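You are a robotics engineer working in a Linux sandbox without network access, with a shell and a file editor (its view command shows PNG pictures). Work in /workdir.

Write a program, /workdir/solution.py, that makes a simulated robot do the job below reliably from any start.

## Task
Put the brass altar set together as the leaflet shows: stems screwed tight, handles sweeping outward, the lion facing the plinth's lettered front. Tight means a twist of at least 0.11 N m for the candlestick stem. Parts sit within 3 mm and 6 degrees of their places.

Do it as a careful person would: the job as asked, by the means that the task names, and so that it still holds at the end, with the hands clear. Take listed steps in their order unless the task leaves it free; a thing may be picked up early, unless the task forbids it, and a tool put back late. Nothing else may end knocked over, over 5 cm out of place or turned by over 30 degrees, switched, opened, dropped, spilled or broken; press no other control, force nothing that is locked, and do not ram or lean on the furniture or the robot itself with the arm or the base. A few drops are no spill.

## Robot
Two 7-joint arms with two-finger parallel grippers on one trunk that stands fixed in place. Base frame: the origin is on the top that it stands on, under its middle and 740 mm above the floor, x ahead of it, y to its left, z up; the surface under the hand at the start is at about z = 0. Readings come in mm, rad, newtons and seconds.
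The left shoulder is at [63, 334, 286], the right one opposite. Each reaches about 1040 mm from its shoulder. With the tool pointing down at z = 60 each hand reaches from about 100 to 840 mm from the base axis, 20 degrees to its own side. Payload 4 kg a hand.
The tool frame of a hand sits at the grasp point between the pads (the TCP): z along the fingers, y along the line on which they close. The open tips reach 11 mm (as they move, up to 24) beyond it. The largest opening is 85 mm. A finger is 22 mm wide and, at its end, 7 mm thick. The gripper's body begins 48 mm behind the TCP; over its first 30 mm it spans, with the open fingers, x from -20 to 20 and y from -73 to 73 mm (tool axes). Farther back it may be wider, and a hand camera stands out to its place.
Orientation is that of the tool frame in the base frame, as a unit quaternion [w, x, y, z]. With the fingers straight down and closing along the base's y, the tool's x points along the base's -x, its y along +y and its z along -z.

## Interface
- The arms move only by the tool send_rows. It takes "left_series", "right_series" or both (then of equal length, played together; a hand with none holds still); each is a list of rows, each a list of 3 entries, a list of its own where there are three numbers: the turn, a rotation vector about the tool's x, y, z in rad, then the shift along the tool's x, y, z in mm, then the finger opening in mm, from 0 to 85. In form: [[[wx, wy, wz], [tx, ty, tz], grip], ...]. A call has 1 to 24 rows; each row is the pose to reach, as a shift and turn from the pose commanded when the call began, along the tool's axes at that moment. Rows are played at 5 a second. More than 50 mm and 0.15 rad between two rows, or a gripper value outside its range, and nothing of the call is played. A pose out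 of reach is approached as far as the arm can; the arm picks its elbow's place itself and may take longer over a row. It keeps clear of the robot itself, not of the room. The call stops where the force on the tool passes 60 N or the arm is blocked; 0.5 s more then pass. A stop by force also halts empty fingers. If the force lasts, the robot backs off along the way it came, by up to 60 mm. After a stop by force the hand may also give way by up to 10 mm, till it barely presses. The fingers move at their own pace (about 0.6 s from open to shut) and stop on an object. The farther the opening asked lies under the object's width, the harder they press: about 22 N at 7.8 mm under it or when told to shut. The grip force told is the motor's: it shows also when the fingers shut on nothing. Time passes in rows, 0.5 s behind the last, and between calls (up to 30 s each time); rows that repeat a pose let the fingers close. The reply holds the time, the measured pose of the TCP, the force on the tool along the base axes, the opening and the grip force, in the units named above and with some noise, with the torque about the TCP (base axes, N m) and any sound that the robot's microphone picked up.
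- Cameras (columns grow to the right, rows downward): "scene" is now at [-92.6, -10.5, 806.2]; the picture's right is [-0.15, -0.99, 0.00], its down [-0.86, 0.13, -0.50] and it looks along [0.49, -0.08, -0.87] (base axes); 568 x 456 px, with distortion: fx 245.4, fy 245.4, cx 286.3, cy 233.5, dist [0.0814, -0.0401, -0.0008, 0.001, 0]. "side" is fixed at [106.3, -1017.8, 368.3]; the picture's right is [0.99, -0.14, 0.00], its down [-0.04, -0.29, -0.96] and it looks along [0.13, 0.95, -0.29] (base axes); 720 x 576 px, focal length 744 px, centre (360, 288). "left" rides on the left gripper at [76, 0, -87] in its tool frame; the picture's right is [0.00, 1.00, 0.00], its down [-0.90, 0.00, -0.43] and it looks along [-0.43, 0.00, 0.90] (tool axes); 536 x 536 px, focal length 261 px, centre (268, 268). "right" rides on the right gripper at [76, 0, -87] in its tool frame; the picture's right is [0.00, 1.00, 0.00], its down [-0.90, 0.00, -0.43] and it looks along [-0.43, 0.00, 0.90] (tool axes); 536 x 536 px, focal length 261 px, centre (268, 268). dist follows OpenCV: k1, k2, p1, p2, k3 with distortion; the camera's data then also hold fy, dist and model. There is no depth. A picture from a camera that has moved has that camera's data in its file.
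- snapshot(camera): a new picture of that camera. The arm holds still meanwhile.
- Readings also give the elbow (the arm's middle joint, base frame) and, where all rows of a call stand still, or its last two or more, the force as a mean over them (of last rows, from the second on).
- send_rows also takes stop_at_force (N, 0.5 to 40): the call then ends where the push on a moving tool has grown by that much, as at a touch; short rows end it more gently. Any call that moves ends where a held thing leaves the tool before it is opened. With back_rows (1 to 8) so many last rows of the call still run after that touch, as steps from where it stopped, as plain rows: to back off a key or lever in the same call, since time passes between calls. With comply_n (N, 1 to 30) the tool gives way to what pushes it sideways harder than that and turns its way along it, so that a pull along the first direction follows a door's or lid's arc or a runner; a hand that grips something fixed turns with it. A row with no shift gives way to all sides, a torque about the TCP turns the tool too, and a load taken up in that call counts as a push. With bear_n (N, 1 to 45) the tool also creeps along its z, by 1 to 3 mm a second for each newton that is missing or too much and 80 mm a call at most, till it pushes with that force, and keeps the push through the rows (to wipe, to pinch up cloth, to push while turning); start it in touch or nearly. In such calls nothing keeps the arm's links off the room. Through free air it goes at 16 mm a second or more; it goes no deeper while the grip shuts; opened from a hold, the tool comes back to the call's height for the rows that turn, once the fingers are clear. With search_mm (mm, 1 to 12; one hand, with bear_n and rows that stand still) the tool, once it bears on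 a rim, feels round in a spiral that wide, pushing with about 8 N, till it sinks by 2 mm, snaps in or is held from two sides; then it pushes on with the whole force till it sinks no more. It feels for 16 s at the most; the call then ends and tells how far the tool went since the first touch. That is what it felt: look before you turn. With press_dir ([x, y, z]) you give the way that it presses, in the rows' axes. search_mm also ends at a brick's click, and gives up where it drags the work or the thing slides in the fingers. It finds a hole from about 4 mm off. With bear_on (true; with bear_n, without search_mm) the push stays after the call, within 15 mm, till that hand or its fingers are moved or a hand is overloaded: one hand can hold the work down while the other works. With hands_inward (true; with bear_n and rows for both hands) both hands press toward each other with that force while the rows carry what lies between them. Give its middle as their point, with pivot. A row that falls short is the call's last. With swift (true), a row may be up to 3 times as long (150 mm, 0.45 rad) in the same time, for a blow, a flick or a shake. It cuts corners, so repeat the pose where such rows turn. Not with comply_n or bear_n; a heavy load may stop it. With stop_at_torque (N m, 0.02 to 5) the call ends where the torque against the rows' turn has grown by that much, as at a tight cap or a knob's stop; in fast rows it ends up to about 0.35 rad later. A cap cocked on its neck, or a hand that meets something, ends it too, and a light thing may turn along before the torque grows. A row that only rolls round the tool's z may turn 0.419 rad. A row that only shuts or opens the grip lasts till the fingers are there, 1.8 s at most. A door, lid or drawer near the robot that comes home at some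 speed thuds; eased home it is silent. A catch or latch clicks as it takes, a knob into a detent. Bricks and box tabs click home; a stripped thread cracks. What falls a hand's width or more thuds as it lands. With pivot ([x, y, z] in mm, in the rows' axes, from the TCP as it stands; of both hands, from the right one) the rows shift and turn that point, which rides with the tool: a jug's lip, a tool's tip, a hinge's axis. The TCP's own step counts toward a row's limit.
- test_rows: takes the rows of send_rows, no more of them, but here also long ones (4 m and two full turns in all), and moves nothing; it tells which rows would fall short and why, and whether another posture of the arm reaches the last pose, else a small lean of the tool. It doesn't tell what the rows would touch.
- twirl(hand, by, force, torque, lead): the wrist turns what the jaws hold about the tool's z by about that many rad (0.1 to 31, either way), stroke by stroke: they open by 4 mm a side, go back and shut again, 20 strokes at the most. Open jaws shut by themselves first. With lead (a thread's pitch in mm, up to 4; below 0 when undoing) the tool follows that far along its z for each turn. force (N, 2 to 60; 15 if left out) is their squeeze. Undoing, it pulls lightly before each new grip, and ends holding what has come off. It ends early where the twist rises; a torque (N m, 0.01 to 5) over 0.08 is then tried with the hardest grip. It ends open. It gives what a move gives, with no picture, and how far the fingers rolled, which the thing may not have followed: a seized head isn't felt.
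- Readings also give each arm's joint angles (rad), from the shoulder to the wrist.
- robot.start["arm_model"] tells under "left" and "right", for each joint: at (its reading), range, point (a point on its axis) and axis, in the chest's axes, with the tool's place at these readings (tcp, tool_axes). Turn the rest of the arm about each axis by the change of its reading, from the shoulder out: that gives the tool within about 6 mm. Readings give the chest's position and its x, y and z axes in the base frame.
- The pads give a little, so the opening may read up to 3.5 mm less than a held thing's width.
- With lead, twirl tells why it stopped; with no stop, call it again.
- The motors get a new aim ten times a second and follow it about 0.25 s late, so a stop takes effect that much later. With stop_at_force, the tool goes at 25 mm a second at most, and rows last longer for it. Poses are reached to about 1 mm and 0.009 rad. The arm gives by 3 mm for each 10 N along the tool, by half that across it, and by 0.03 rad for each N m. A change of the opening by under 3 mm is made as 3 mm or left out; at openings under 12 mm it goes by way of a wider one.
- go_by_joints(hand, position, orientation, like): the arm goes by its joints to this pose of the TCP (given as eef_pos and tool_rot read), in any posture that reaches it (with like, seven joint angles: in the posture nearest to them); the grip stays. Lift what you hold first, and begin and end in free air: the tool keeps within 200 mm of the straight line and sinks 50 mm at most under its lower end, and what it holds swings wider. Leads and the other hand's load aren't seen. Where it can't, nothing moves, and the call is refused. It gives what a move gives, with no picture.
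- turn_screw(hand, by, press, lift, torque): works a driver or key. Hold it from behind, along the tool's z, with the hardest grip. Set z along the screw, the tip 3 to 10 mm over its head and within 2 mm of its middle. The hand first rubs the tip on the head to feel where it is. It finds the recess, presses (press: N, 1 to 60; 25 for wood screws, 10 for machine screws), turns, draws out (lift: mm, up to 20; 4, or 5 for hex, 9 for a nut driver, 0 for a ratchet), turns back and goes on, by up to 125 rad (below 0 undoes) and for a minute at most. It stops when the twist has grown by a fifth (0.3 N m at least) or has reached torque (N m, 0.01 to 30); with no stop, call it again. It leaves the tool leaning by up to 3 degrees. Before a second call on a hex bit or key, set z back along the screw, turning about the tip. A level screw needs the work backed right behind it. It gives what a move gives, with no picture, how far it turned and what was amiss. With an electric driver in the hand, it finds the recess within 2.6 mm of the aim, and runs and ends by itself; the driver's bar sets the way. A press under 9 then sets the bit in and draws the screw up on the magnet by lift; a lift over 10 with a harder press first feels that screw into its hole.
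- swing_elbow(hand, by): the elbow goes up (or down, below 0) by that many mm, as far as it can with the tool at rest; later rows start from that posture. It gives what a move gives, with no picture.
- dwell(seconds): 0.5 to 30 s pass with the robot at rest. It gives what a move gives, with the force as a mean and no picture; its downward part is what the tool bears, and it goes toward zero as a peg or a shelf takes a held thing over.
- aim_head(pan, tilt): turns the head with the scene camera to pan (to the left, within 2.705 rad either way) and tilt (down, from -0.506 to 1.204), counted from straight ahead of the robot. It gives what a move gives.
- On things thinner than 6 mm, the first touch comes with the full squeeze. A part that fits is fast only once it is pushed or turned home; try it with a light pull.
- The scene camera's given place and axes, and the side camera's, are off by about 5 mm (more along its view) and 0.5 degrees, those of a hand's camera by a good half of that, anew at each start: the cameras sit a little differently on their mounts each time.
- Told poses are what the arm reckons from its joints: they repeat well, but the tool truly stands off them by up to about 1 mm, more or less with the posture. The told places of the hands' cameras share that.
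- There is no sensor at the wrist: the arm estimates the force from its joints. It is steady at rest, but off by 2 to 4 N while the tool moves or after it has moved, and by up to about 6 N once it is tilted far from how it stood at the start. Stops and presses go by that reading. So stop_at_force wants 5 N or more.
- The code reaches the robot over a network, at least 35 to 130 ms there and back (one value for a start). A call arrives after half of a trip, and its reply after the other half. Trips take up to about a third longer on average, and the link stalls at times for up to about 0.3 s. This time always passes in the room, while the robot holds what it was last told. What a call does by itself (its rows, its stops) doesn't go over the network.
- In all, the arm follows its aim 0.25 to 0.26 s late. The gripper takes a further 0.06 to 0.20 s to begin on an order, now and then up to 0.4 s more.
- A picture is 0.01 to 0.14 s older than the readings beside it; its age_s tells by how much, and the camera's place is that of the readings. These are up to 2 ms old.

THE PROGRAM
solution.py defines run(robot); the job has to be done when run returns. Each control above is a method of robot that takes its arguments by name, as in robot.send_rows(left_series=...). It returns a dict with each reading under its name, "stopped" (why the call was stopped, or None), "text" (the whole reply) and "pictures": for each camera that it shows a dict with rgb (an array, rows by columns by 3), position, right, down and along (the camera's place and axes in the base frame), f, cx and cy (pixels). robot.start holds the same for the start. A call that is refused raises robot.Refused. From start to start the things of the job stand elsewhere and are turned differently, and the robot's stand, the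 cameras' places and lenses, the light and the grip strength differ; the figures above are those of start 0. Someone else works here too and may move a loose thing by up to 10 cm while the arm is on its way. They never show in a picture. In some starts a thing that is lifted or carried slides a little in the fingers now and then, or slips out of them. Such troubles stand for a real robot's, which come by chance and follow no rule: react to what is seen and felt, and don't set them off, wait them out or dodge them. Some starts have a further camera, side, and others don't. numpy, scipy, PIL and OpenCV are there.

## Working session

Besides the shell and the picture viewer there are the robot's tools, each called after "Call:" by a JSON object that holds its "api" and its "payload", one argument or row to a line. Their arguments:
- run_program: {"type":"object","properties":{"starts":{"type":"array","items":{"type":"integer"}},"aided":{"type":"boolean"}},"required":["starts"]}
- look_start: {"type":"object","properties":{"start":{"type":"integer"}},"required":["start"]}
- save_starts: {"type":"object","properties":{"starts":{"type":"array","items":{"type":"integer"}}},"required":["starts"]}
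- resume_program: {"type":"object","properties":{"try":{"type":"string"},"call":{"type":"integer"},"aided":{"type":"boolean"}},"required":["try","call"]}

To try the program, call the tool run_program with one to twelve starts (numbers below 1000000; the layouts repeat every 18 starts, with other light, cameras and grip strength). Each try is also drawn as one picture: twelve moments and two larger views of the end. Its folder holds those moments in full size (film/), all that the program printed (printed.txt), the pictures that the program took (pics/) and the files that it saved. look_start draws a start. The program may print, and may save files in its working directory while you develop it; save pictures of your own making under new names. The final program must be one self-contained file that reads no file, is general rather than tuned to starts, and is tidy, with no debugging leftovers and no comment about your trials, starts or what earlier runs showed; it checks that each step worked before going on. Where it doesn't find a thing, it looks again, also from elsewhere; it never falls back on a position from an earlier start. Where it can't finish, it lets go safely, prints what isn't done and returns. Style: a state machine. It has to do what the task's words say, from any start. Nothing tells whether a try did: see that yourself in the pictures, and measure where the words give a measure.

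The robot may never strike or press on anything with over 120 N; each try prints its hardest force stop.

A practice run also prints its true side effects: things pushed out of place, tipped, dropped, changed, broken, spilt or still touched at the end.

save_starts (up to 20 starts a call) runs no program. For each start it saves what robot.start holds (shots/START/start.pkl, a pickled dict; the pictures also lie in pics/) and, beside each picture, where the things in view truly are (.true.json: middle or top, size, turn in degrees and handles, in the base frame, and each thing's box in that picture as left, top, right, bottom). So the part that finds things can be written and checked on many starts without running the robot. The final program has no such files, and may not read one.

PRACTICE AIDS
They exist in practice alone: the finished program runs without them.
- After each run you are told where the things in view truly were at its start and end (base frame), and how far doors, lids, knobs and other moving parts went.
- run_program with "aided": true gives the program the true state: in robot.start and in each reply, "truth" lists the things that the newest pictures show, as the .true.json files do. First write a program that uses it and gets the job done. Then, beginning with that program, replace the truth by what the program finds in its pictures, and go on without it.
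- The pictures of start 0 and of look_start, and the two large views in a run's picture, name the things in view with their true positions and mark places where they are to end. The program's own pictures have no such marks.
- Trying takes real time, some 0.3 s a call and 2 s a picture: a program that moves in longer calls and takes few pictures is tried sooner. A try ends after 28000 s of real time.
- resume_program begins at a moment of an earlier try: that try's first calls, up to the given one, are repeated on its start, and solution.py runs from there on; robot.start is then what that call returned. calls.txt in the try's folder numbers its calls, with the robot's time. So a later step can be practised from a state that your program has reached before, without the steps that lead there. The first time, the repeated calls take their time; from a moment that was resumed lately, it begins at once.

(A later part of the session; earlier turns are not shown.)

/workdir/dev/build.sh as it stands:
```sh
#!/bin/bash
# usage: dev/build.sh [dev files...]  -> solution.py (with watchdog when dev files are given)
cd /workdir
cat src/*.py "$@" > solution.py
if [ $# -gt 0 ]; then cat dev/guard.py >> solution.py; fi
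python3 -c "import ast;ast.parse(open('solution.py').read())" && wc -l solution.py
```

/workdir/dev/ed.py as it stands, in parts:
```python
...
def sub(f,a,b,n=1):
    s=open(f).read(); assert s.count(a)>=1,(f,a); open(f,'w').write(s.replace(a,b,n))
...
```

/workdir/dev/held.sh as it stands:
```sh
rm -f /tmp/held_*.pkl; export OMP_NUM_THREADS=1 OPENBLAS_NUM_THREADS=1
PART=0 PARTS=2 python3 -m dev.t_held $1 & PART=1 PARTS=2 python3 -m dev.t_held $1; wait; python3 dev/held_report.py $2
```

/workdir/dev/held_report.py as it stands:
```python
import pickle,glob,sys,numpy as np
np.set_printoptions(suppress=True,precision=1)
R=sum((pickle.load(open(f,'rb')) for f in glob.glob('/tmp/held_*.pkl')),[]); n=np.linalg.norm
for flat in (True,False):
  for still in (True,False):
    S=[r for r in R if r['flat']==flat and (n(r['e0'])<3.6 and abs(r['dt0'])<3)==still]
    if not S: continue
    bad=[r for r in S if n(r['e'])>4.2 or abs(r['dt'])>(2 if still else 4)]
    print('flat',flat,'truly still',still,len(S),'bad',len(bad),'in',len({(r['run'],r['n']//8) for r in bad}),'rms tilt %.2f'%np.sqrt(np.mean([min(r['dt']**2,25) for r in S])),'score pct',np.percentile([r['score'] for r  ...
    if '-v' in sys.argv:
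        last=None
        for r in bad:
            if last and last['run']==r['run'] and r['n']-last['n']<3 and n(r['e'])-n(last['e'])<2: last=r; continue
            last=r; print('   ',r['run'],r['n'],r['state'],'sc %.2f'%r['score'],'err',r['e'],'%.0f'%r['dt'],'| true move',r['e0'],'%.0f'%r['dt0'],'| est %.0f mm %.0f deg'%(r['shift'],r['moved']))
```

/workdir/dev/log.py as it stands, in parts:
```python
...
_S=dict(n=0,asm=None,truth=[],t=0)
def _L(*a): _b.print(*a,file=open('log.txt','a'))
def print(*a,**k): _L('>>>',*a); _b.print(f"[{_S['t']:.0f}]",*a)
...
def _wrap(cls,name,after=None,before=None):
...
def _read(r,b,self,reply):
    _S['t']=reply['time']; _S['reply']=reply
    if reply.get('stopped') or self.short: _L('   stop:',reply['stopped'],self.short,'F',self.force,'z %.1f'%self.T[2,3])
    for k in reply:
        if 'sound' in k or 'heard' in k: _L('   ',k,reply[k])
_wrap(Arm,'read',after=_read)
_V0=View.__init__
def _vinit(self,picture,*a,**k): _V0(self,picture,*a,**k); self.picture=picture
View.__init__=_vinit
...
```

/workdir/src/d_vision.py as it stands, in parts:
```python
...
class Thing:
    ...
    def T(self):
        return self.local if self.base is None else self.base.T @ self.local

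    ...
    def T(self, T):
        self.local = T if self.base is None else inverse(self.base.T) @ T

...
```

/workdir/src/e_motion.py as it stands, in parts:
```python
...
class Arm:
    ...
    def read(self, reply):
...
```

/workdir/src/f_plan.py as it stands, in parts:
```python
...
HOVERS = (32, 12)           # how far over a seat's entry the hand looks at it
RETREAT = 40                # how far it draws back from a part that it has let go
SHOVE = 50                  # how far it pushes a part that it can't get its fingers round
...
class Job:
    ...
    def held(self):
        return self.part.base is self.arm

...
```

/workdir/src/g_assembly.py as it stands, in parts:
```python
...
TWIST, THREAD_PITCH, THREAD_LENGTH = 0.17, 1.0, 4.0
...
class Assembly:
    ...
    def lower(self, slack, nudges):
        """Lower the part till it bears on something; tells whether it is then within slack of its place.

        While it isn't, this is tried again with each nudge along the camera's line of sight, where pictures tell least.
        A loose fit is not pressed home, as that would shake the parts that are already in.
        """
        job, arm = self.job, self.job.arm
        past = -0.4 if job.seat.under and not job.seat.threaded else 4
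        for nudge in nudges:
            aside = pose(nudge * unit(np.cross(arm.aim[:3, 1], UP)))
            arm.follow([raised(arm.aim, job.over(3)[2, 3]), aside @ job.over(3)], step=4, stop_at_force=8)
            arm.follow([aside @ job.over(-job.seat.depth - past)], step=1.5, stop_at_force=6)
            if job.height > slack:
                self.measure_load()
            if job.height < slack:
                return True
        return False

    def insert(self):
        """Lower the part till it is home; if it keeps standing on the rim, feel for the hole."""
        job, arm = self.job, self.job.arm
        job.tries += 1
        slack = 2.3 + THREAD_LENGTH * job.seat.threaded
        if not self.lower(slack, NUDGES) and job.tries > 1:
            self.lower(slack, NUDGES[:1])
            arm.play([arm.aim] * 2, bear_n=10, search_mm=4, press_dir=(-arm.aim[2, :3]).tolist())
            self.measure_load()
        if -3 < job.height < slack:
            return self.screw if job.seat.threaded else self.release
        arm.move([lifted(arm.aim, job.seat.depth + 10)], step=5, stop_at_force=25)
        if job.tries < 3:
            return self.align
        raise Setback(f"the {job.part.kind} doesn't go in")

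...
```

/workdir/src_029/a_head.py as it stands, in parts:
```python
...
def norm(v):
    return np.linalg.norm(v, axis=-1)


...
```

```bash
cd /workdir; cat > /tmp/e.py <<'EOF'
exec(open('dev/ed.py').read())
C,D,E,F,G=('src/'+n for n in ('c_models.py','d_vision.py','e_motion.py','f_plan.py','g_assembly.py'))
sub(F,'''RETREAT = 40 ''','''SHORTFALL = 1.8             # how far over its place it lets go of a loose fit
RETREAT = 40 ''')
sub(G,'past = -0.4 if','past = -SHORTFALL if')
sub(G,'slack = 2.3 + THREAD_LENGTH * job.seat.threaded','slack = 2 + (THREAD_LENGTH + 0.3 if job.seat.threaded else SHORTFALL)')
sub('dev/log.py','''    for k in reply:
        if 'sound' in k''','''    for k in reply:
        if 'hardest' in k and _S.get(k)!=reply[k]: _S[k]=reply[k]; print('HARDEST',k,reply[k])
    if self.elbow[2]<400 and self.elbow[0]>330: print('LOW ELBOW',self.name,self.elbow,self.T[:3,3])
    for k in reply:
        if 'sound' in k''')
open('dev/log.py','a').write('''_wrap(Arm,'lift_elbow',before=lambda self:self.elbow,after=lambda r,b,self:norm(b-self.elbow)>3 and _L('   elbow',b,'->',self.elbow))
''')
EOF
python3 /tmp/e.py; grep -n "SHORTFALL\|^HOVERS\|^RETREAT" src/*.py; cat dev/t_seated.py | head -30; cat dev/cfg.py dev/drop.py
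```

```text
src/f_plan.py:6:HOVERS = (32, 12)           # how far over a seat's entry the hand looks at it
src/f_plan.py:7:SHORTFALL = 1.8             # how far over its place it lets go of a loose fit
src/f_plan.py:8:RETREAT = 40                # how far it draws back from a part that it has let go
src/g_assembly.py:387:        past = -SHORTFALL if job.seat.under and not job.seat.threaded else 4
src/g_assembly.py:402:        slack = 2 + (THREAD_LENGTH + 0.3 if job.seat.threaded else SHORTFALL)
from dev.looks import *
import re
def groups(run):
    L=looks(run); out=[]; cur=[]
    for n in sorted(L):
        d=L[n]
        if cur and (d['state']!=L[cur[-1]]['state'] or (d['state']=='examine' and len(cur)==3)): out.append(cur); cur=[]
        cur.append(n)
    out.append(cur)
    return L,[g for g in out if L[g[0]]['state'] in('check','examine','inspect','survey')]
def cases(run):
    L,G=groups(run)
    for g in G:
        d=L[g[-1]]
        if not d['things']: continue
        views=[mk(L[n])[0] for n in g]; _,th,_=mk(d)
        truth=sum((L[n]['truth'] for n in g),[])
        pl=Seat('plinth'); pl.part=th[0]; seats=altar_seats(pl)
        th=[t for t in th if t.base is not None or t.kind in('plinth','leaflet','stand') or t.T[2,3]<10]
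        for s in seats:
            if s.under.part is None: continue
            c=[t for t in th if t.kind==s.kind and distance(t.T,s.T)<2 and t.base is not None]
            if c: s.part=c[0]
        if d['state']!='survey' and not any(v.inside(v.project(th[0].middle)[0],-100) for v in views): continue
        fit(th[0],views,ON_TABLE,COARSE,th)
        for s in seats:
            if s.under.part is None: continue
            mid=place(s.T,SHAPES[s.kind].middle)
            if not nearest_views(Thing(s.kind,s.T),views): continue
            present=any(NAMES.get(t['name'])==s.kind and norm(mid-t['centre'])<7 for t in truth)
DROPS,PS,UNTIL=['urn','lid','stem','pan','socket'],(0.25,0.4,0.35),None

# dev only: let parts of the listed kinds fall, at the lift, on the way or over the seat; stop once a kind is done
_CALLS,_SECS=2000,5000
_DROP=collections.Counter(DROPS); _carry=Assembly.carry; _rng=[]
def carry(self):
    job=self.job; arm=job.arm; kind=job.part.kind
    if not _rng: _rng.append(np.random.default_rng(int(abs(self.plinth.part.T[1,3])*100)))
    rng=_rng[0]
    job.choose_seat(self.cloud(arm))
    if _DROP[kind]<=0 or job.seat not in self.seats or job.part.base is not arm or _S.get('again')==kind and _S.pop('again'): return _carry(self)
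    _DROP[kind]-=1; job.seat.tried=True; _S['again']=kind
    mode=rng.choice(['lift','way','hover'],p=PS)
    task=(arm,arm.aim,job.over(HOVERS[0]),Gripper(arm.width,job.part),self.cloud(arm))
    path=next(filter(arm.can_follow,itertools.islice(itertools.chain(low_routes(*task),routes(*task,(25,12))),8)),None)
    if path is None: return _carry(self)
    poses=subdivide([arm.aim,*path],20,0.13); k={'lift':int(rng.integers(1,4)),'way':int(len(poses)*rng.uniform(0.2,0.9))+1,'hover':len(poses)}[mode]
    if k>3: arm.follow(poses[:k-3])
    k=min(k,len(poses)); arm.play(poses[max(k-3,0):k]+[poses[k-1]]*2,arm.width+(0 if mode=='hover' else 8)); arm.set_fingers(arm.width+8)
    raise Setback(f'FORCED DROP {kind} {mode}')
Assembly.carry=carry
_choose=Assembly.choose
def choose(self):
    if UNTIL and not any(s.kind==UNTIL for s in self.open_seats): print('STOP after',UNTIL); return None
    return _choose(self)
Assembly.choose=choose
```

```bash
cd /workdir; export OMP_NUM_THREADS=1 OPENBLAS_NUM_THREADS=1; (PART=0 PARTS=2 python3 -m dev.t_first 029 028 025 > /tmp/f0.txt & PART=1 PARTS=2 python3 -m dev.t_first 029 028 025 > /tmp/f1.txt; wait); cat /tmp/f0.txt /tmp/f1.txt | sort | awk 'NF>2'; cat /tmp/f?.txt | wc -l
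```

```text
025_start36 14s  ['lid err 0.7 yaw -11 tilt 0']
025_start42 17s  ['lid err 2.5 yaw -50 tilt 0']
029_start58 18s  ['lid err 1.7 yaw 45 tilt 0']
029_start60 17s  ['stem err 4.7 yaw 0 tilt -1', 'pan err 2.4 yaw 0 tilt 180']
30
```

```bash
cd /workdir
cp -r src src_035; bash dev/build.sh dev/log.py
```

```text
2178 solution.py
```

Call:
{"api": "run_program", "payload": {
  "starts": [66,67,68,69,70,71,72,73,74,75,76,77],
  "aided": true
}}

```text
start 66: the program ran to its end; ended at 1258 s after 535 calls; force stops 0; side effects: br stem0 on the floor; picture: runs/035_start66/film.png
truly, at the start (base frame, mm): altar plinth middle [354.0, -198.0, 31.0], turned -90.0 degrees; brass urn middle [373.0, -464.0, 51.0], turned -72.0 degrees; urn handle middle [212.0, -535.0, 45.0], turned -71.0 degrees; urn handle middle [233.0, -596.0, 45.0], turned -71.0 degrees; lion lid middle [262.0, -400.0, 32.0], turned 172.0 degrees; drip pan middle [206.0, -241.0, 7.0], turned 92.0 degrees; candle socket middle [108.0, 44.0, 16.0], turned 80.0 degrees; drip pan middle [459.0, -112.0, 7.0], turned -18.0 degrees; candle socket middle [239.0, -65.0, 16.0], turned 8.0 degrees; candlestick stem middle [371.0, 57.0, 14.0], turned 36.0 degrees; candlestick stem middle [300.0, -596.0, 45.0], turned -93.0 degrees; altar set leaflet middle [568.0, 177.0, 133.0], turned -92.0 degrees; red gift box right lid wing middle [595.0, -106.0, 2.0], turned to 0.0 degrees (shut 90.0, open 0.0); handle stand middle [223.0, -566.0, 10.0], turned -71.0 degrees; red gift box right back ear middle [670.0, -93.0, 2.0], turned to 0.0 degrees (shut 90.0, open 0.0); teal banded bamboo tube middle [335.0, -979.0, 9.0], turned -90.0 degrees
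truly, at the end (base frame, mm): altar plinth middle [353.0, -198.0, 31.0], turned -89.0 degrees; brass urn middle [353.0, -198.0, 65.0], turned -90.0 degrees; urn handle middle [353.0, -142.0, 117.0], turned 91.0 degrees; urn handle middle [354.0, -254.0, 117.0], turned -90.0 degrees; lion lid middle [353.0, -198.0, 140.0], turned -89.0 degrees; drip pan middle [206.0, -241.0, 7.0], turned 92.0 degrees; candle socket middle [108.0, 44.0, 16.0], turned 80.0 degrees; drip pan middle [459.0, -112.0, 7.0], turned -18.0 degrees; candle socket middle [239.0, -65.0, 16.0], turned 8.0 degrees; candlestick stem middle [247.0, 546.0, -726.0], turned 174.0 degrees; candlestick stem middle [352.0, -88.0, 97.0], turned -72.0 degrees; handle stand middle [223.0, -566.0, 10.0], turned -71.0 degrees
truly, parts that move: red gift box right lid wing turns from 90 (shut) to 0 (open) degrees: 0 at the start, 0 to 0 on the way, 0 at the end; red gift box right back ear turns from 90 (shut) to 0 (open) degrees: 0 at the start, 0 to 0 on the way, 0 at the end; red gift box lid flap turns from 90 (shut) to 0 (open) degrees: -0 at the start, -0 to -0 on the way, -0 at the end; red gift box lid turns from 90 (shut) to 0 (open) degrees: -0 at the start, -0 to -0 on the way, -0 at the end; red gift box left lid wing turns from 90 (shut) to 0 (open) degrees: 0 at the start, 0 to 0 on the way, 0 at the end; red gift box back wall turns from 90 (shut) to 0 (open) degrees: -0 at the start, -0 to -0 on the way, -0 at the end; red gift box left back ear turns from 90 (shut) to 0 (open) degrees: 0 at the start, 0 to 0 on the way, 0 at the end
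[649] carry: it found no way there; nothing moved
[649] (stem at [318. 418. 321.] bottom 287, grasped at t=625)
[652] carry: it found no way there; nothing moved
[652] (stem at [318. 418. 341.] bottom 307, grasped at t=651)
[698] examine: it found no way there; nothing moved
[742] no stem found; looking again
[825] approach: the stem is not where it was
[842] no stem found; looking again
[885] no stem found; looking again
[977] approach: the stem is not where it was
[1001] no stem found; looking again
[1044] no stem found; looking again
[1044] survey: it found no way there; nothing moved
[1094] no stem found; looking again
[1186] approach: the stem is not where it was
[1203] no stem found; looking again
[1245] no stem found; looking again
[1258] not in place: stem, pan, pan, socket, socket
[1258] real time 1441 cpu 203 calls 535

start 67: the program ran to its end; ended at 1187 s after 530 calls; force stops 0; side effects: none; picture: runs/035_start67/film.png
truly, at the start (base frame, mm): altar plinth middle [381.0, 213.0, 31.0], turned -94.0 degrees; brass urn middle [379.0, -72.0, 51.0], turned 96.0 degrees; urn handle middle [248.0, -43.0, 45.0], turned -61.0 degrees; urn handle middle [280.0, -100.0, 45.0], turned -61.0 degrees; lion lid middle [260.0, 58.0, 32.0], turned -68.0 degrees; drip pan middle [134.0, 465.0, 7.0], turned -92.0 degrees; candle socket middle [206.0, 129.0, 16.0], turned 81.0 degrees; drip pan middle [317.0, 570.0, 7.0], turned -45.0 degrees; candle socket middle [339.0, 408.0, 16.0], turned 6.0 degrees; candlestick stem middle [158.0, 304.0, 14.0], turned 94.0 degrees; candlestick stem middle [299.0, -215.0, 45.0], turned -55.0 degrees; altar set leaflet middle [589.0, 556.0, 133.0], turned -85.0 degrees; handle stand middle [264.0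, -72.0, 10.0], turned -61.0 degrees; gift box leaflet middle [551.0, -180.0, 133.0], turned 90.0 degrees; red gift box left lid wing middle [595.0, 105.0, 2.0], turned to 0.0 degrees (shut 90.0, open 0.0); red gift box right lid wing middle [595.0, 294.0, 2.0], turned to 0.0 degrees (shut 90.0, open 0.0)
truly, at the end (base frame, mm): altar plinth middle [381.0, 213.0, 31.0], turned -94.0 degrees; brass urn middle [381.0, 213.0, 65.0], turned -94.0 degrees; urn handle middle [377.0, 157.0, 117.0], turned -94.0 degrees; urn handle middle [385.0, 268.0, 117.0], turned 83.0 degrees; lion lid middle [381.0, 213.0, 140.0], turned -95.0 degrees; drip pan middle [374.0, 103.0, 135.0], turned -5.0 degrees; candle socket middle [373.0, 103.0, 147.0], turned 55.0 degrees; drip pan middle [389.0, 323.0, 135.0], turned -34.0 degrees; candle socket middle [390.0, 323.0, 147.0], turned -71.0 degrees; candlestick stem middle [389.0, 323.0, 97.0], turned -136.0 degrees; candlestick stem middle [373.0, 103.0, 97.0], turned -55.0 degrees; pink banded bamboo tube middle [320.0, -675.0, 9.0], turned -90.0 degrees; red banded bamboo tube middle [335.0, -723.0, 9.0], turned -90.0 degrees; orange banded bamboo tube middle [335.0, -627.0, 9.0], turned -90.0 degrees
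truly, parts that move: red gift box left lid wing turns from 90 (shut) to 0 (open) degrees: 0 at the start, 0 to 0 on the way, 0 at the end; red gift box right lid wing turns from 90 (shut) to 0 (open) degrees: 0 at the start, 0 to 0 on the way, 0 at the end; red gift box lid flap turns from 90 (shut) to 0 (open) degrees: -0 at the start, -0 to -0 on the way, -0 at the end; red gift box right back ear turns from 90 (shut) to 0 (open) degrees: 0 at the start, 0 to 0 on the way, 0 at the end; red gift box lid turns from 90 (shut) to 0 (open) degrees: -0 at the start, -0 to -0 on the way, -0 at the end; red gift box left back ear turns from 90 (shut) to 0 (open) degrees: 0 at the start, 0 to 0 on the way, 0 at the end; red gift box back wall turns from 90 (shut) to 0 (open) degrees: -0 at the start, -0 to -0 on the way, -0 at the end
[327] approach: the lid is not where it was
[391] (lid slid 3)
[1186] the altar set is together
[1186] real time 1478 cpu 188 calls 530

start 68: the program ran to its end; ended at 1216 s after 508 calls; force stops 0; side effects: none; picture: runs/035_start68/film.png
truly, at the start (base frame, mm): altar plinth middle [360.0, -150.0, 31.0], turned -90.0 degrees; brass urn middle [375.0, -386.0, 51.0], turned -72.0 degrees; urn handle middle [219.0, -519.0, 45.0], turned -71.0 degrees; urn handle middle [240.0, -580.0, 45.0], turned -71.0 degrees; lion lid middle [206.0, -420.0, 32.0], turned 153.0 degrees; drip pan middle [228.0, -248.0, 7.0], turned 52.0 degrees; candle socket middle [110.0, 169.0, 16.0], turned 154.0 degrees; drip pan middle [174.0, -111.0, 7.0], turned 59.0 degrees; candle socket middle [420.0, 48.0, 16.0], turned 6.0 degrees; candlestick stem middle [254.0, 82.0, 14.0], turned -125.0 degrees; candlestick stem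 middle [393.0, -523.0, 14.0], turned -89.0 degrees; gift box leaflet middle [551.0, -530.0, 133.0], turned 90.0 degrees; altar set leaflet middle [557.0, 210.0, 133.0], turned -88.0 degrees; red gift box right lid wing middle [595.0, -56.0, 2.0], turned to 0.0 degrees (shut 90.0, open 0.0); red gift box right back ear middle [670.0, -43.0, 2.0], turned to 0.0 degrees (shut 90.0, open 0.0); handle stand middle [230.0, -550.0, 10.0], turned -71.0 degrees
truly, at the end (base frame, mm): altar plinth middle [359.0, -150.0, 31.0], turned -90.0 degrees; brass urn middle [359.0, -150.0, 65.0], turned -90.0 degrees; urn handle middle [359.0, -206.0, 117.0], turned -90.0 degrees; urn handle middle [359.0, -95.0, 117.0], turned 90.0 degrees; lion lid middle [359.0, -150.0, 140.0], turned -90.0 degrees; drip pan middle [359.0, -260.0, 135.0], turned 53.0 degrees; candle socket middle [359.0, -260.0, 147.0], turned 31.0 degrees; drip pan middle [359.0, -40.0, 135.0], turned 75.0 degrees; candle socket middle [359.0, -40.0, 147.0], turned -11.0 degrees; candlestick stem middle [359.0, -40.0, 98.0], turned 98.0 degrees; candlestick stem middle [359.0, -260.0, 98.0], turned -18.0 degrees; handle stand middle [230.0, -550.0, 10.0], turned -71.0 degrees
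truly, parts that move: red gift box right lid wing turns from 90 (shut) to 0 (open) degrees: 0 at the start, 0 to 0 on the way, 0 at the end; red gift box right back ear turns from 90 (shut) to 0 (open) degrees: 0 at the start, 0 to 0 on the way, 0 at the end; red gift box lid flap turns from 90 (shut) to 0 (open) degrees: -0 at the start, -0 to -0 on the way, -0 at the end; red gift box lid turns from 90 (shut) to 0 (open) degrees: -0 at the start, -0 to -0 on the way, -0 at the end; red gift box left lid wing turns from 90 (shut) to 0 (open) degrees: 0 at the start, 0 to 0 on the way, 0 at the end; red gift box back wall turns from 90 (shut) to 0 (open) degrees: -0 at the start, -0 to -0 on the way, -0 at the end; red gift box left back ear turns from 90 (shut) to 0 (open) degrees: 0 at the start, 0 to 0 on the way, 0 at the end
[1216] the altar set is together
[1216] real time 1510 cpu 225 calls 508

start 69: the program ran to its end; ended at 1158 s after 537 calls; force stops 0; side effects: none; picture: runs/035_start69/film.png
truly, at the start (base frame, mm): altar plinth middle [360.0, 200.0, 31.0], turned -90.0 degrees; brass urn middle [139.0, 64.0, 51.0], turned 61.0 degrees; urn handle middle [298.0, -75.0, 45.0], turned -105.0 degrees; urn handle middle [281.0, -137.0, 45.0], turned -105.0 degrees; lion lid middle [465.0, 169.0, 32.0], turned -149.0 degrees; drip pan middle [395.0, 665.0, 7.0], turned 130.0 degrees; candle socket middle [250.0, 130.0, 16.0], turned -5.0 degrees; drip pan middle [240.0, 467.0, 7.0], turned 138.0 degrees; candle socket middle [216.0, 263.0, 16.0], turned -13.0 degrees; candlestick stem middle [400.0, 446.0, 45.0], turned -103.0 degrees; candlestick stem middle [414.0, -45.0, 45.0], turned -73.0 degrees; altar set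 leaflet middle [564.0, 567.0, 133.0], turned -89.0 degrees; gift box leaflet middle [551.0, -180.0, 133.0], turned 90.0 degrees; handle stand middle [290.0, -107.0, 10.0], turned -105.0 degrees; red gift box left lid wing middle [595.0, 106.0, 2.0], turned to 0.0 degrees (shut 90.0, open 0.0); red gift box right lid wing middle [595.0, 294.0, 2.0], turned to 0.0 degrees (shut 90.0, open 0.0)
truly, at the end (base frame, mm): altar plinth middle [360.0, 200.0, 31.0], turned -90.0 degrees; brass urn middle [359.0, 200.0, 65.0], turned -91.0 degrees; urn handle middle [358.0, 144.0, 117.0], turned -91.0 degrees; urn handle middle [360.0, 256.0, 117.0], turned 88.0 degrees; lion lid middle [359.0, 200.0, 140.0], turned -89.0 degrees; drip pan middle [359.0, 89.0, 135.0], turned 21.0 degrees; candle socket middle [360.0, 310.0, 147.0], turned 58.0 degrees; drip pan middle [360.0, 310.0, 135.0], turned -71.0 degrees; candle socket middle [359.0, 90.0, 147.0], turned 2.0 degrees; candlestick stem middle [360.0, 310.0, 97.0], turned -42.0 degrees; candlestick stem middle [360.0, 90.0, 97.0], turned 35.0 degrees; pink banded bamboo tube middle [320.0, -675.0, 9.0], turned -90.0 degrees; red banded bamboo tube middle [335.0, -723.0, 9.0], turned -90.0 degrees; orange banded bamboo tube middle [335.0, -627.0, 9.0], turned -90.0 degrees
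truly, parts that move: red gift box left lid wing turns from 90 (shut) to 0 (open) degrees: 0 at the start, 0 to 0 on the way, 0 at the end; red gift box right lid wing turns from 90 (shut) to 0 (open) degrees: 0 at the start, 0 to 0 on the way, 0 at the end; red gift box lid flap turns from 90 (shut) to 0 (open) degrees: -0 at the start, -0 to -0 on the way, -0 at the end; red gift box right back ear turns from 90 (shut) to 0 (open) degrees: 0 at the start, 0 to 0 on the way, 0 at the end; red gift box lid turns from 90 (shut) to 0 (open) degrees: -0 at the start, -0 to -0 on the way, -0 at the end; red gift box back wall turns from 90 (shut) to 0 (open) degrees: -0 at the start, -0 to -0 on the way, -0 at the end; red gift box left back ear turns from 90 (shut) to 0 (open) degrees: 0 at the start, 0 to 0 on the way, 0 at the end
[197] (urn slid 7)
[242] (handle slid 2)
[294] (handle slid 3)
[338] (lid slid 2)
[404] carry: the left hand was stopped: stopped in row 4 (left hand): the held thing left the tool; the commanded pose is now the measured one
[404] (stem at [399. 446. 129.] bottom 84, grasped at t=398)
[909] approach: the pan is not where it was
[1158] the altar set is together
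[1158] real time 1461 cpu 190 calls 537

start 70: the program ran to its end; ended at 2075 s after 1032 calls; force stops 0; side effects: none; picture: runs/035_start70/film.png
truly, at the start (base frame, mm): altar plinth middle [292.0, 59.0, 31.0], turned -89.0 degrees; brass urn middle [108.0, -140.0, 51.0], turned 108.0 degrees; urn handle middle [330.0, -182.0, 45.0], turned -107.0 degrees; urn handle middle [311.0, -244.0, 45.0], turned -107.0 degrees; lion lid middle [222.0, -413.0, 32.0], turned -94.0 degrees; drip pan middle [410.0, 87.0, 7.0], turned -10.0 degrees; candle socket middle [37.0, 221.0, 16.0], turned -119.0 degrees; drip pan middle [296.0, 422.0, 7.0], turned 110.0 degrees; candle socket middle [304.0, 343.0, 16.0], turned 130.0 degrees; candlestick stem middle [164.0, 262.0, 14.0], turned -100.0 degrees; candlestick stem middle [292.0, -346.0, 45.0], turned -113.0 degrees; gift box leaflet middle [501.0, -330.0, 133.0], turned 90.0 degrees; red gift box lid flap middle [480.0, 50.0, 2.0], turned to -0.0 degrees (shut 90.0, open 0.0); red gift box right lid wing middle [545.0, 144.0, 2.0], turned to 0.0 degrees (shut 90.0, open 0.0); red gift box lid middle [547.0, 50.0, 2.0], turned to -0.0 degrees (shut 90.0, open 0.0); handle stand middle [320.0, -214.0, 10.0], turned -107.0 degrees
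truly, at the end (base frame, mm): altar plinth middle [292.0, 59.0, 31.0], turned -90.0 degrees; brass urn middle [292.0, 59.0, 65.0], turned -89.0 degrees; urn handle middle [293.0, 3.0, 117.0], turned -89.0 degrees; urn handle middle [291.0, 115.0, 117.0], turned 91.0 degrees; lion lid middle [292.0, 59.0, 140.0], turned -89.0 degrees; drip pan middle [293.0, -51.0, 135.0], turned -40.0 degrees; candle socket middle [293.0, -52.0, 147.0], turned 68.0 degrees; drip pan middle [291.0, 169.0, 135.0], turned -101.0 degrees; candle socket middle [291.0, 169.0, 147.0], turned -32.0 degrees; candlestick stem middle [291.0, 169.0, 97.0], turned 53.0 degrees; candlestick stem middle [293.0, -51.0, 97.0], turned -78.0 degrees; teal banded bamboo tube middle [285.0, -729.0, 9.0], turned -90.0 degrees; orange banded bamboo tube middle [285.0, -777.0, 9.0], turned -90.0 degrees; pink banded bamboo tube middle [270.0, -825.0, 9.0], turned -90.0 degrees
truly, parts that move: red gift box lid flap turns from 90 (shut) to 0 (open) degrees: -0 at the start, -0 to -0 on the way, -0 at the end; red gift box right lid wing turns from 90 (shut) to 0 (open) degrees: 0 at the start, 0 to 0 on the way, 0 at the end; red gift box lid turns from 90 (shut) to 0 (open) degrees: -0 at the start, -0 to -0 on the way, -0 at the end; red gift box right back ear turns from 90 (shut) to 0 (open) degrees: 0 at the start, 0 to 0 on the way, 0 at the end; red gift box left lid wing turns from 90 (shut) to 0 (open) degrees: 0 at the start, 0 to 0 on the way, 0 at the end; red gift box left back ear turns from 90 (shut) to 0 (open) degrees: 0 at the start, 0 to 0 on the way, 0 at the end; red gift box back wall turns from 90 (shut) to 0 (open) degrees: -0 at the start, -0 to -0 on the way, -0 at the end
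[176] grasp: the right hand was stopped: stopped in row 6 (right hand): the held thing left the tool; the commanded pose is now the measured one
[176] (urn at [ 108. -139.   77.] bottom 26, grasped at t=173)
[234] (urn slid 53)
[237] carry: the right hand was stopped: stopped in row 7 (right hand): the held thing left the tool; the commanded pose is now the measured one
[237] (urn at [ 179. -175.   96.] bottom 49, grasped at t=232)
[294] approach: the right hand was stopped: stopped in row 9 (right hand): the force on the tool changed by as much as was asked; the commanded pose now lies on the row's line, as far along as the tool got
[368] (urn slid 6)
[368] carry: the urn can't be set down as it is held
[368] (urn at [ 244. -191.   54.] bottom 0, grasped at t=367)
[373] (urn slid 2)
[385] carry: the left hand was stopped: stopped in row 5 (left hand): the held thing left the tool; the commanded pose is now the measured one
[385] (urn at [ 330. -451.   76.] bottom 35, grasped at t=372)
[473] (urn slid 2)
[488] carry: no free way
[488] (urn at [ 322. -205.  277.] bottom 220, grasped at t=471)
[588] (urn slid 61)
[598] set_down: the urn has slipped
[598] (urn at [ 212. -303.   84.] bottom 43, grasped at t=585)
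[603] (urn slid 72)
[844] (lid slid 2)
[1596] the handle seems to be out of place
[1765] (handle slid 2)
[1765] carry: the handle can't be set down as it is held
[1765] (handle at [211. 299.  32.] bottom 25, grasped at t=1763)
[1768] put_back: the handle has slipped
[1768] (handle at [211. 299.  46.] bottom 40, grasped at t=1767)
[1959] the lid seems to be out of place
[1988] the lid is in its seat, but not home
[2075] the altar set is together
[2075] real time 2267 cpu 353 calls 1032

start 71: the program ran to its end; ended at 1129 s after 498 calls; force stops 0; side effects: none; picture: runs/035_start71/film.png
truly, at the start (base frame, mm): altar plinth middle [360.0, 200.0, 31.0], turned -90.0 degrees; brass urn middle [373.0, -35.0, 51.0], turned -73.0 degrees; urn handle middle [206.0, -65.0, 45.0], turned -89.0 degrees; urn handle middle [207.0, -130.0, 45.0], turned -89.0 degrees; lion lid middle [234.0, 66.0, 32.0], turned -58.0 degrees; drip pan middle [209.0, 327.0, 7.0], turned 74.0 degrees; candle socket middle [183.0, 434.0, 16.0], turned 121.0 degrees; drip pan middle [358.0, 565.0, 7.0], turned 84.0 degrees; candle socket middle [215.0, 524.0, 16.0], turned 126.0 degrees; candlestick stem middle [326.0, 426.0, 14.0], turned -5.0 degrees; candlestick stem middle [347.0, -170.0, 45.0], turned -101.0 degrees; altar set leaflet middle [560.0, 573.0, 133.0], turned -94.0 degrees; red gift box lid flap middle [530.0, 200.0, 2.0], turned to -0.0 degrees (shut 90.0, open 0.0); handle stand middle [206.0, -98.0, 10.0], turned -89.0 degrees; red gift box left lid wing middle [595.0, 105.0, 2.0], turned to 0.0 degrees (shut 90.0, open 0.0); gift box leaflet middle [551.0, -180.0, 133.0], turned 90.0 degrees
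truly, at the end (base frame, mm): altar plinth middle [360.0, 200.0, 31.0], turned -90.0 degrees; brass urn middle [360.0, 200.0, 65.0], turned -90.0 degrees; urn handle middle [360.0, 144.0, 117.0], turned -90.0 degrees; urn handle middle [359.0, 256.0, 117.0], turned 90.0 degrees; lion lid middle [360.0, 200.0, 140.0], turned -90.0 degrees; drip pan middle [360.0, 90.0, 135.0], turned 75.0 degrees; candle socket middle [360.0, 90.0, 147.0], turned 113.0 degrees; drip pan middle [360.0, 310.0, 135.0], turned -20.0 degrees; candle socket middle [359.0, 310.0, 147.0], turned 98.0 degrees; candlestick stem middle [360.0, 310.0, 97.0], turned 49.0 degrees; candlestick stem middle [360.0, 90.0, 97.0], turned -67.0 degrees; pink banded bamboo tube middle [320.0, -675.0, 9.0], turned -90.0 degrees; red banded bamboo tube middle [335.0, -723.0, 9.0], turned -90.0 degrees
truly, parts that move: red gift box lid flap turns from 90 (shut) to 0 (open) degrees: -0 at the start, -0 to -0 on the way, -0 at the end; red gift box left lid wing turns from 90 (shut) to 0 (open) degrees: 0 at the start, 0 to 0 on the way, 0 at the end; red gift box right lid wing turns from 90 (shut) to 0 (open) degrees: 0 at the start, 0 to 0 on the way, 0 at the end; red gift box lid turns from 90 (shut) to 0 (open) degrees: -0 at the start, -0 to -0 on the way, -0 at the end; red gift box left back ear turns from 90 (shut) to 0 (open) degrees: 0 at the start, 0 to 0 on the way, 0 at the end; red gift box back wall turns from 90 (shut) to 0 (open) degrees: -0 at the start, -0 to -0 on the way, -0 at the end; red gift box right back ear turns from 90 (shut) to 0 (open) degrees: 0 at the start, 0 to 0 on the way, 0 at the end
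[223] approach: the handle is not where it was
[1129] the altar set is together
[1129] real time 1368 cpu 155 calls 498

start 72: the program ran to its end; ended at 1342 s after 601 calls; force stops 0; side effects: none; picture: runs/035_start72/film.png
truly, at the start (base frame, mm): altar plinth middle [359.0, -72.0, 31.0], turned -99.0 degrees; brass urn middle [384.0, -323.0, 51.0], turned 82.0 degrees; urn handle middle [201.0, -356.0, 45.0], turned -85.0 degrees; urn handle middle [207.0, -421.0, 45.0], turned -85.0 degrees; lion lid middle [251.0, -515.0, 32.0], turned -164.0 degrees; drip pan middle [114.0, 21.0, 7.0], turned -19.0 degrees; candle socket middle [213.0, 2.0, 16.0], turned -122.0 degrees; drip pan middle [281.0, 387.0, 7.0], turned -90.0 degrees; candle socket middle [218.0, 107.0, 16.0], turned -123.0 degrees; candlestick stem middle [333.0, 225.0, 14.0], turned -103.0 degrees; candlestick stem middle [275.0, -390.0, 45.0], turned -127.0 degrees; red gift box lid flap middle [530.0, -50.0, 2.0], turned to -0.0 degrees (shut 90.0, open 0.0); red gift box lid middle [597.0, -50.0, 2.0], turned to -0.0 degrees (shut 90.0, open 0.0); red gift box left lid wing middle [595.0, -145.0, 2.0], turned to 0.0 degrees (shut 90.0, open 0.0); red gift box back wall middle [669.0, -50.0, 2.0], turned to -0.0 degrees (shut 90.0, open 0.0); red gift box left back ear middle [670.0, -157.0, 2.0], turned to 0.0 degrees (shut 90.0, open 0.0)
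truly, at the end (base frame, mm): altar plinth middle [359.0, -72.0, 31.0], turned -99.0 degrees; brass urn middle [359.0, -72.0, 65.0], turned -100.0 degrees; urn handle middle [369.0, -16.0, 117.0], turned 80.0 degrees; urn handle middle [350.0, -127.0, 117.0], turned -99.0 degrees; lion lid middle [359.0, -72.0, 140.0], turned -100.0 degrees; drip pan middle [342.0, -180.0, 135.0], turned 95.0 degrees; candle socket middle [377.0, 37.0, 147.0], turned -61.0 degrees; drip pan middle [377.0, 37.0, 135.0], turned 87.0 degrees; candle socket middle [342.0, -180.0, 147.0], turned 144.0 degrees; candlestick stem middle [376.0, 37.0, 97.0], turned -134.0 degrees; candlestick stem middle [342.0, -181.0, 97.0], turned -83.0 degrees
truly, parts that move: red gift box lid flap turns from 90 (shut) to 0 (open) degrees: -0 at the start, -0 to -0 on the way, -0 at the end; red gift box lid turns from 90 (shut) to 0 (open) degrees: -0 at the start, -0 to -0 on the way, -0 at the end; red gift box left lid wing turns from 90 (shut) to 0 (open) degrees: 0 at the start, 0 to 0 on the way, 0 at the end; red gift box back wall turns from 90 (shut) to 0 (open) degrees: -0 at the start, -0 to -0 on the way, -0 at the end; red gift box left back ear turns from 90 (shut) to 0 (open) degrees: 0 at the start, 0 to 0 on the way, 0 at the end; red gift box right lid wing turns from 90 (shut) to 0 (open) degrees: 0 at the start, 0 to 0 on the way, 0 at the end; red gift box right back ear turns from 90 (shut) to 0 (open) degrees: 0 at the start, 0 to 0 on the way, 0 at the end
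[347] (lid slid 3)
[605] HARDEST hardest press of base, trunk or arm so far 57 N
[605] LOW ELBOW right [ 477.8 -323.1  332.1] [390.3 226.4  92. ]
[605] carry: the right hand was stopped: stopped in row 7 (right hand): the arm was blocked (upper arm on something outside); the commanded pose is now the measured one
[605] (stem at [386. 239.  91.] bottom 45, grasped at t=590)
[607] LOW ELBOW right [ 477.8 -323.1  332.1] [390.4 226.5  91.8]
[608] LOW ELBOW right [ 477.1 -323.9  346. ] [389.9 226.8 112.1]
[611] HARDEST hardest press of base, trunk or arm so far 62 N
[611] LOW ELBOW right [ 477.9 -332.1  332.4] [388.6 216.7 108.5]
[611] carry: the right hand was stopped: stopped in row 5 (right hand): the arm was blocked (upper arm on something outside); the commanded pose is now the measured one
[611] (stem at [383. 228. 107.] bottom 61, grasped at t=607)
[613] LOW ELBOW right [ 477.9 -332.2  330.9] [388.5 216.8 108.2]
[618] HARDEST hardest press of base, trunk or arm so far 63 N
[618] LOW ELBOW right [ 478.9 -327.   330.1] [398.2 216.4  77.1]
[620] LOW ELBOW right [ 478.9 -327.   330.1] [398.5 216.6  77.2]
[621] LOW ELBOW right [ 475.7 -360.1  342.9] [408.7 185.7 100.7]
[862] (pan slid 25)
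[865] carry: the right hand was stopped: stopped in row 1 (right hand): the held thing left the tool; the commanded pose is now the measured one
[865] (pan at [113.  20.   8.] bottom 2, grasped at t=860)
[1070] carry: the left hand was stopped: stopped in row 8 (left hand): the held thing left the tool; the commanded pose is now the measured one
[1070] (socket at [273.  15.  99.] bottom 83, grasped at t=1064)
[1150] (socket slid 2)
[1342] the altar set is together
[1342] real time 1633 cpu 204 calls 601

start 73: the program ran to its end; ended at 1286 s after 582 calls; force stops 0; side effects: none; picture: runs/035_start73/film.png
truly, at the start (base frame, mm): altar plinth middle [368.0, 109.0, 31.0], turned -90.0 degrees; brass urn middle [369.0, -136.0, 51.0], turned -72.0 degrees; urn handle middle [300.0, -263.0, 45.0], turned -73.0 degrees; urn handle middle [319.0, -325.0, 45.0], turned -73.0 degrees; lion lid middle [263.0, -57.0, 32.0], turned -178.0 degrees; drip pan middle [201.0, 64.0, 7.0], turned 33.0 degrees; candle socket middle [267.0, 236.0, 16.0], turned 77.0 degrees; drip pan middle [273.0, 592.0, 7.0], turned -147.0 degrees; candle socket middle [272.0, 326.0, 16.0], turned -45.0 degrees; candlestick stem middle [274.0, 402.0, 14.0], turned -27.0 degrees; candlestick stem middle [386.0, -275.0, 45.0], turned -67.0 degrees; gift box leaflet middle [551.0, -280.0, 133.0], turned 90.0 degrees; red gift box right lid wing middle [595.0, 194.0, 2.0], turned to 0.0 degrees (shut 90.0, open 0.0); red gift box lid flap middle [530.0, 100.0, 2.0], turned to -0.0 degrees (shut 90.0, open 0.0); handle stand middle [310.0, -294.0, 10.0], turned -73.0 degrees; altar set leaflet middle [576.0, 477.0, 133.0], turned -81.0 degrees
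truly, at the end (base frame, mm): altar plinth middle [368.0, 109.0, 31.0], turned -90.0 degrees; brass urn middle [368.0, 109.0, 65.0], turned -90.0 degrees; urn handle middle [367.0, 52.0, 117.0], turned -90.0 degrees; urn handle middle [368.0, 165.0, 117.0], turned 90.0 degrees; lion lid middle [367.0, 108.0, 140.0], turned -90.0 degrees; drip pan middle [368.0, -1.0, 135.0], turned 15.0 degrees; candle socket middle [368.0, 219.0, 147.0], turned 113.0 degrees; drip pan middle [368.0, 219.0, 135.0], turned 96.0 degrees; candle socket middle [368.0, -1.0, 147.0], turned -27.0 degrees; candlestick stem middle [368.0, -1.0, 97.0], turned 53.0 degrees; candlestick stem middle [369.0, 219.0, 97.0], turned -79.0 degrees; pink banded bamboo tube middle [320.0, -775.0, 9.0], turned -90.0 degrees; teal banded bamboo tube middle [335.0, -679.0, 9.0], turned -90.0 degrees; orange banded bamboo tube middle [335.0, -727.0, 9.0], turned -90.0 degrees
truly, parts that move: red gift box right lid wing turns from 90 (shut) to 0 (open) degrees: 0 at the start, 0 to 0 on the way, 0 at the end; red gift box lid flap turns from 90 (shut) to 0 (open) degrees: -0 at the start, -0 to -0 on the way, -0 at the end; red gift box left lid wing turns from 90 (shut) to 0 (open) degrees: 0 at the start, 0 to 0 on the way, 0 at the end; red gift box lid turns from 90 (shut) to 0 (open) degrees: -0 at the start, -0 to -0 on the way, -0 at the end; red gift box right back ear turns from 90 (shut) to 0 (open) degrees: 0 at the start, 0 to 0 on the way, 0 at the end; red gift box back wall turns from 90 (shut) to 0 (open) degrees: -0 at the start, -0 to -0 on the way, -0 at the end; red gift box left back ear turns from 90 (shut) to 0 (open) degrees: 0 at the start, 0 to 0 on the way, 0 at the end
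[346] carry: the left hand was stopped: stopped in row 8 (left hand): the held thing left the tool; the commanded pose is now the measured one
[346] (lid at [242.  20.  70.] bottom 39, grasped at t=342)
[671] grasp: the stem has slipped
[671] (stem at [273. 402.  41.] bottom 27, grasped at t=670)
[997] (pan slid 4)
[1042] grasp: the left hand was stopped: stopped in row 5 (left hand): the held thing left the tool; the commanded pose is now the measured one
[1042] (pan at [273. 592.  33.] bottom 27, grasped at t=1040)
[1286] the altar set is together
[1286] real time 1515 cpu 206 calls 582

start 74: the program ran to its end; ended at 1069 s after 454 calls; force stops 0; side effects: none; picture: runs/035_start74/film.png
truly, at the start (base frame, mm): altar plinth middle [373.0, 111.0, 31.0], turned 96.0 degrees; brass urn middle [379.0, -145.0, 51.0], turned -70.0 degrees; urn handle middle [251.0, -95.0, 45.0], turned -76.0 degrees; urn handle middle [267.0, -157.0, 45.0], turned -76.0 degrees; lion lid middle [195.0, 60.0, 32.0], turned -110.0 degrees; drip pan middle [422.0, 388.0, 7.0], turned -176.0 degrees; candle socket middle [342.0, 302.0, 16.0], turned 22.0 degrees; drip pan middle [243.0, 540.0, 7.0], turned 173.0 degrees; candle socket middle [287.0, 463.0, 16.0], turned 166.0 degrees; candlestick stem middle [197.0, 287.0, 45.0], turned -74.0 degrees; candlestick stem middle [347.0, -264.0, 45.0], turned -72.0 degrees; handle stand middle [259.0, -126.0, 10.0], turned -76.0 degrees; red gift box lid flap middle [530.0, 100.0, 2.0], turned to -0.0 degrees (shut 90.0, open 0.0); red gift box left lid wing middle [595.0, 5.0, 2.0], turned to 0.0 degrees (shut 90.0, open 0.0); red gift box lid middle [597.0, 100.0, 2.0], turned to -0.0 degrees (shut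 90.0, open 0.0); gift box leaflet middle [551.0, -280.0, 133.0], turned 90.0 degrees
truly, at the end (base frame, mm): altar plinth middle [374.0, 110.0, 31.0], turned 96.0 degrees; brass urn middle [374.0, 110.0, 65.0], turned 96.0 degrees; urn handle middle [380.0, 54.0, 117.0], turned -84.0 degrees; urn handle middle [369.0, 166.0, 117.0], turned 95.0 degrees; lion lid middle [374.0, 110.0, 140.0], turned 96.0 degrees; drip pan middle [384.0, 1.0, 135.0], turned 84.0 degrees; candle socket middle [363.0, 220.0, 147.0], turned -152.0 degrees; drip pan middle [363.0, 219.0, 135.0], turned 88.0 degrees; candle socket middle [384.0, 1.0, 147.0], turned 82.0 degrees; candlestick stem middle [363.0, 220.0, 97.0], turned -19.0 degrees; candlestick stem middle [384.0, 1.0, 97.0], turned -47.0 degrees; pink banded bamboo tube middle [320.0, -775.0, 9.0], turned -90.0 degrees; teal banded bamboo tube middle [335.0, -679.0, 9.0], turned -90.0 degrees; orange banded bamboo tube middle [335.0, -727.0, 9.0], turned -90.0 degrees
truly, parts that move: red gift box lid flap turns from 90 (shut) to 0 (open) degrees: -0 at the start, -0 to -0 on the way, -0 at the end; red gift box left lid wing turns from 90 (shut) to 0 (open) degrees: 0 at the start, 0 to 0 on the way, 0 at the end; red gift box lid turns from 90 (shut) to 0 (open) degrees: -0 at the start, -0 to -0 on the way, -0 at the end; red gift box right lid wing turns from 90 (shut) to 0 (open) degrees: 0 at the start, 0 to 0 on the way, 0 at the end; red gift box left back ear turns from 90 (shut) to 0 (open) degrees: 0 at the start, 0 to 0 on the way, 0 at the end; red gift box right back ear turns from 90 (shut) to 0 (open) degrees: 0 at the start, 0 to 0 on the way, 0 at the end; red gift box back wall turns from 90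 (shut) to 0 (open) degrees: -0 at the start, -0 to -0 on the way, -0 at the end
[758] approach: the pan is not where it was
[1069] the altar set is together
[1069] real time 1351 cpu 160 calls 454

start 75: the program ran to its end; ended at 1247 s after 550 calls; force stops 0; side effects: none; picture: runs/035_start75/film.png
truly, at the start (base frame, mm): altar plinth middle [310.0, -50.0, 31.0], turned -90.0 degrees; brass urn middle [325.0, -300.0, 51.0], turned -70.0 degrees; urn handle middle [199.0, -373.0, 45.0], turned -84.0 degrees; urn handle middle [206.0, -438.0, 45.0], turned -84.0 degrees; lion lid middle [188.0, -173.0, 32.0], turned -25.0 degrees; drip pan middle [342.0, 191.0, 7.0], turned -105.0 degrees; candle socket middle [194.0, -99.0, 16.0], turned -128.0 degrees; drip pan middle [192.0, 161.0, 7.0], turned 99.0 degrees; candle socket middle [231.0, 375.0, 16.0], turned 111.0 degrees; candlestick stem middle [108.0, 202.0, 14.0], turned 123.0 degrees; candlestick stem middle [316.0, -410.0, 45.0], turned -79.0 degrees; gift box leaflet middle [501.0, -430.0, 133.0], turned 90.0 degrees; red gift box lid middle [547.0, -50.0, 2.0], turned to -0.0 degrees (shut 90.0, open 0.0); red gift box right lid wing middle [545.0, 44.0, 2.0], turned to 0.0 degrees (shut 90.0, open 0.0); red gift box lid flap middle [480.0, -50.0, 2.0], turned to -0.0 degrees (shut 90.0, open 0.0); red gift box back wall middle [619.0, -50.0, 2.0], turned to -0.0 degrees (shut 90.0, open 0.0)
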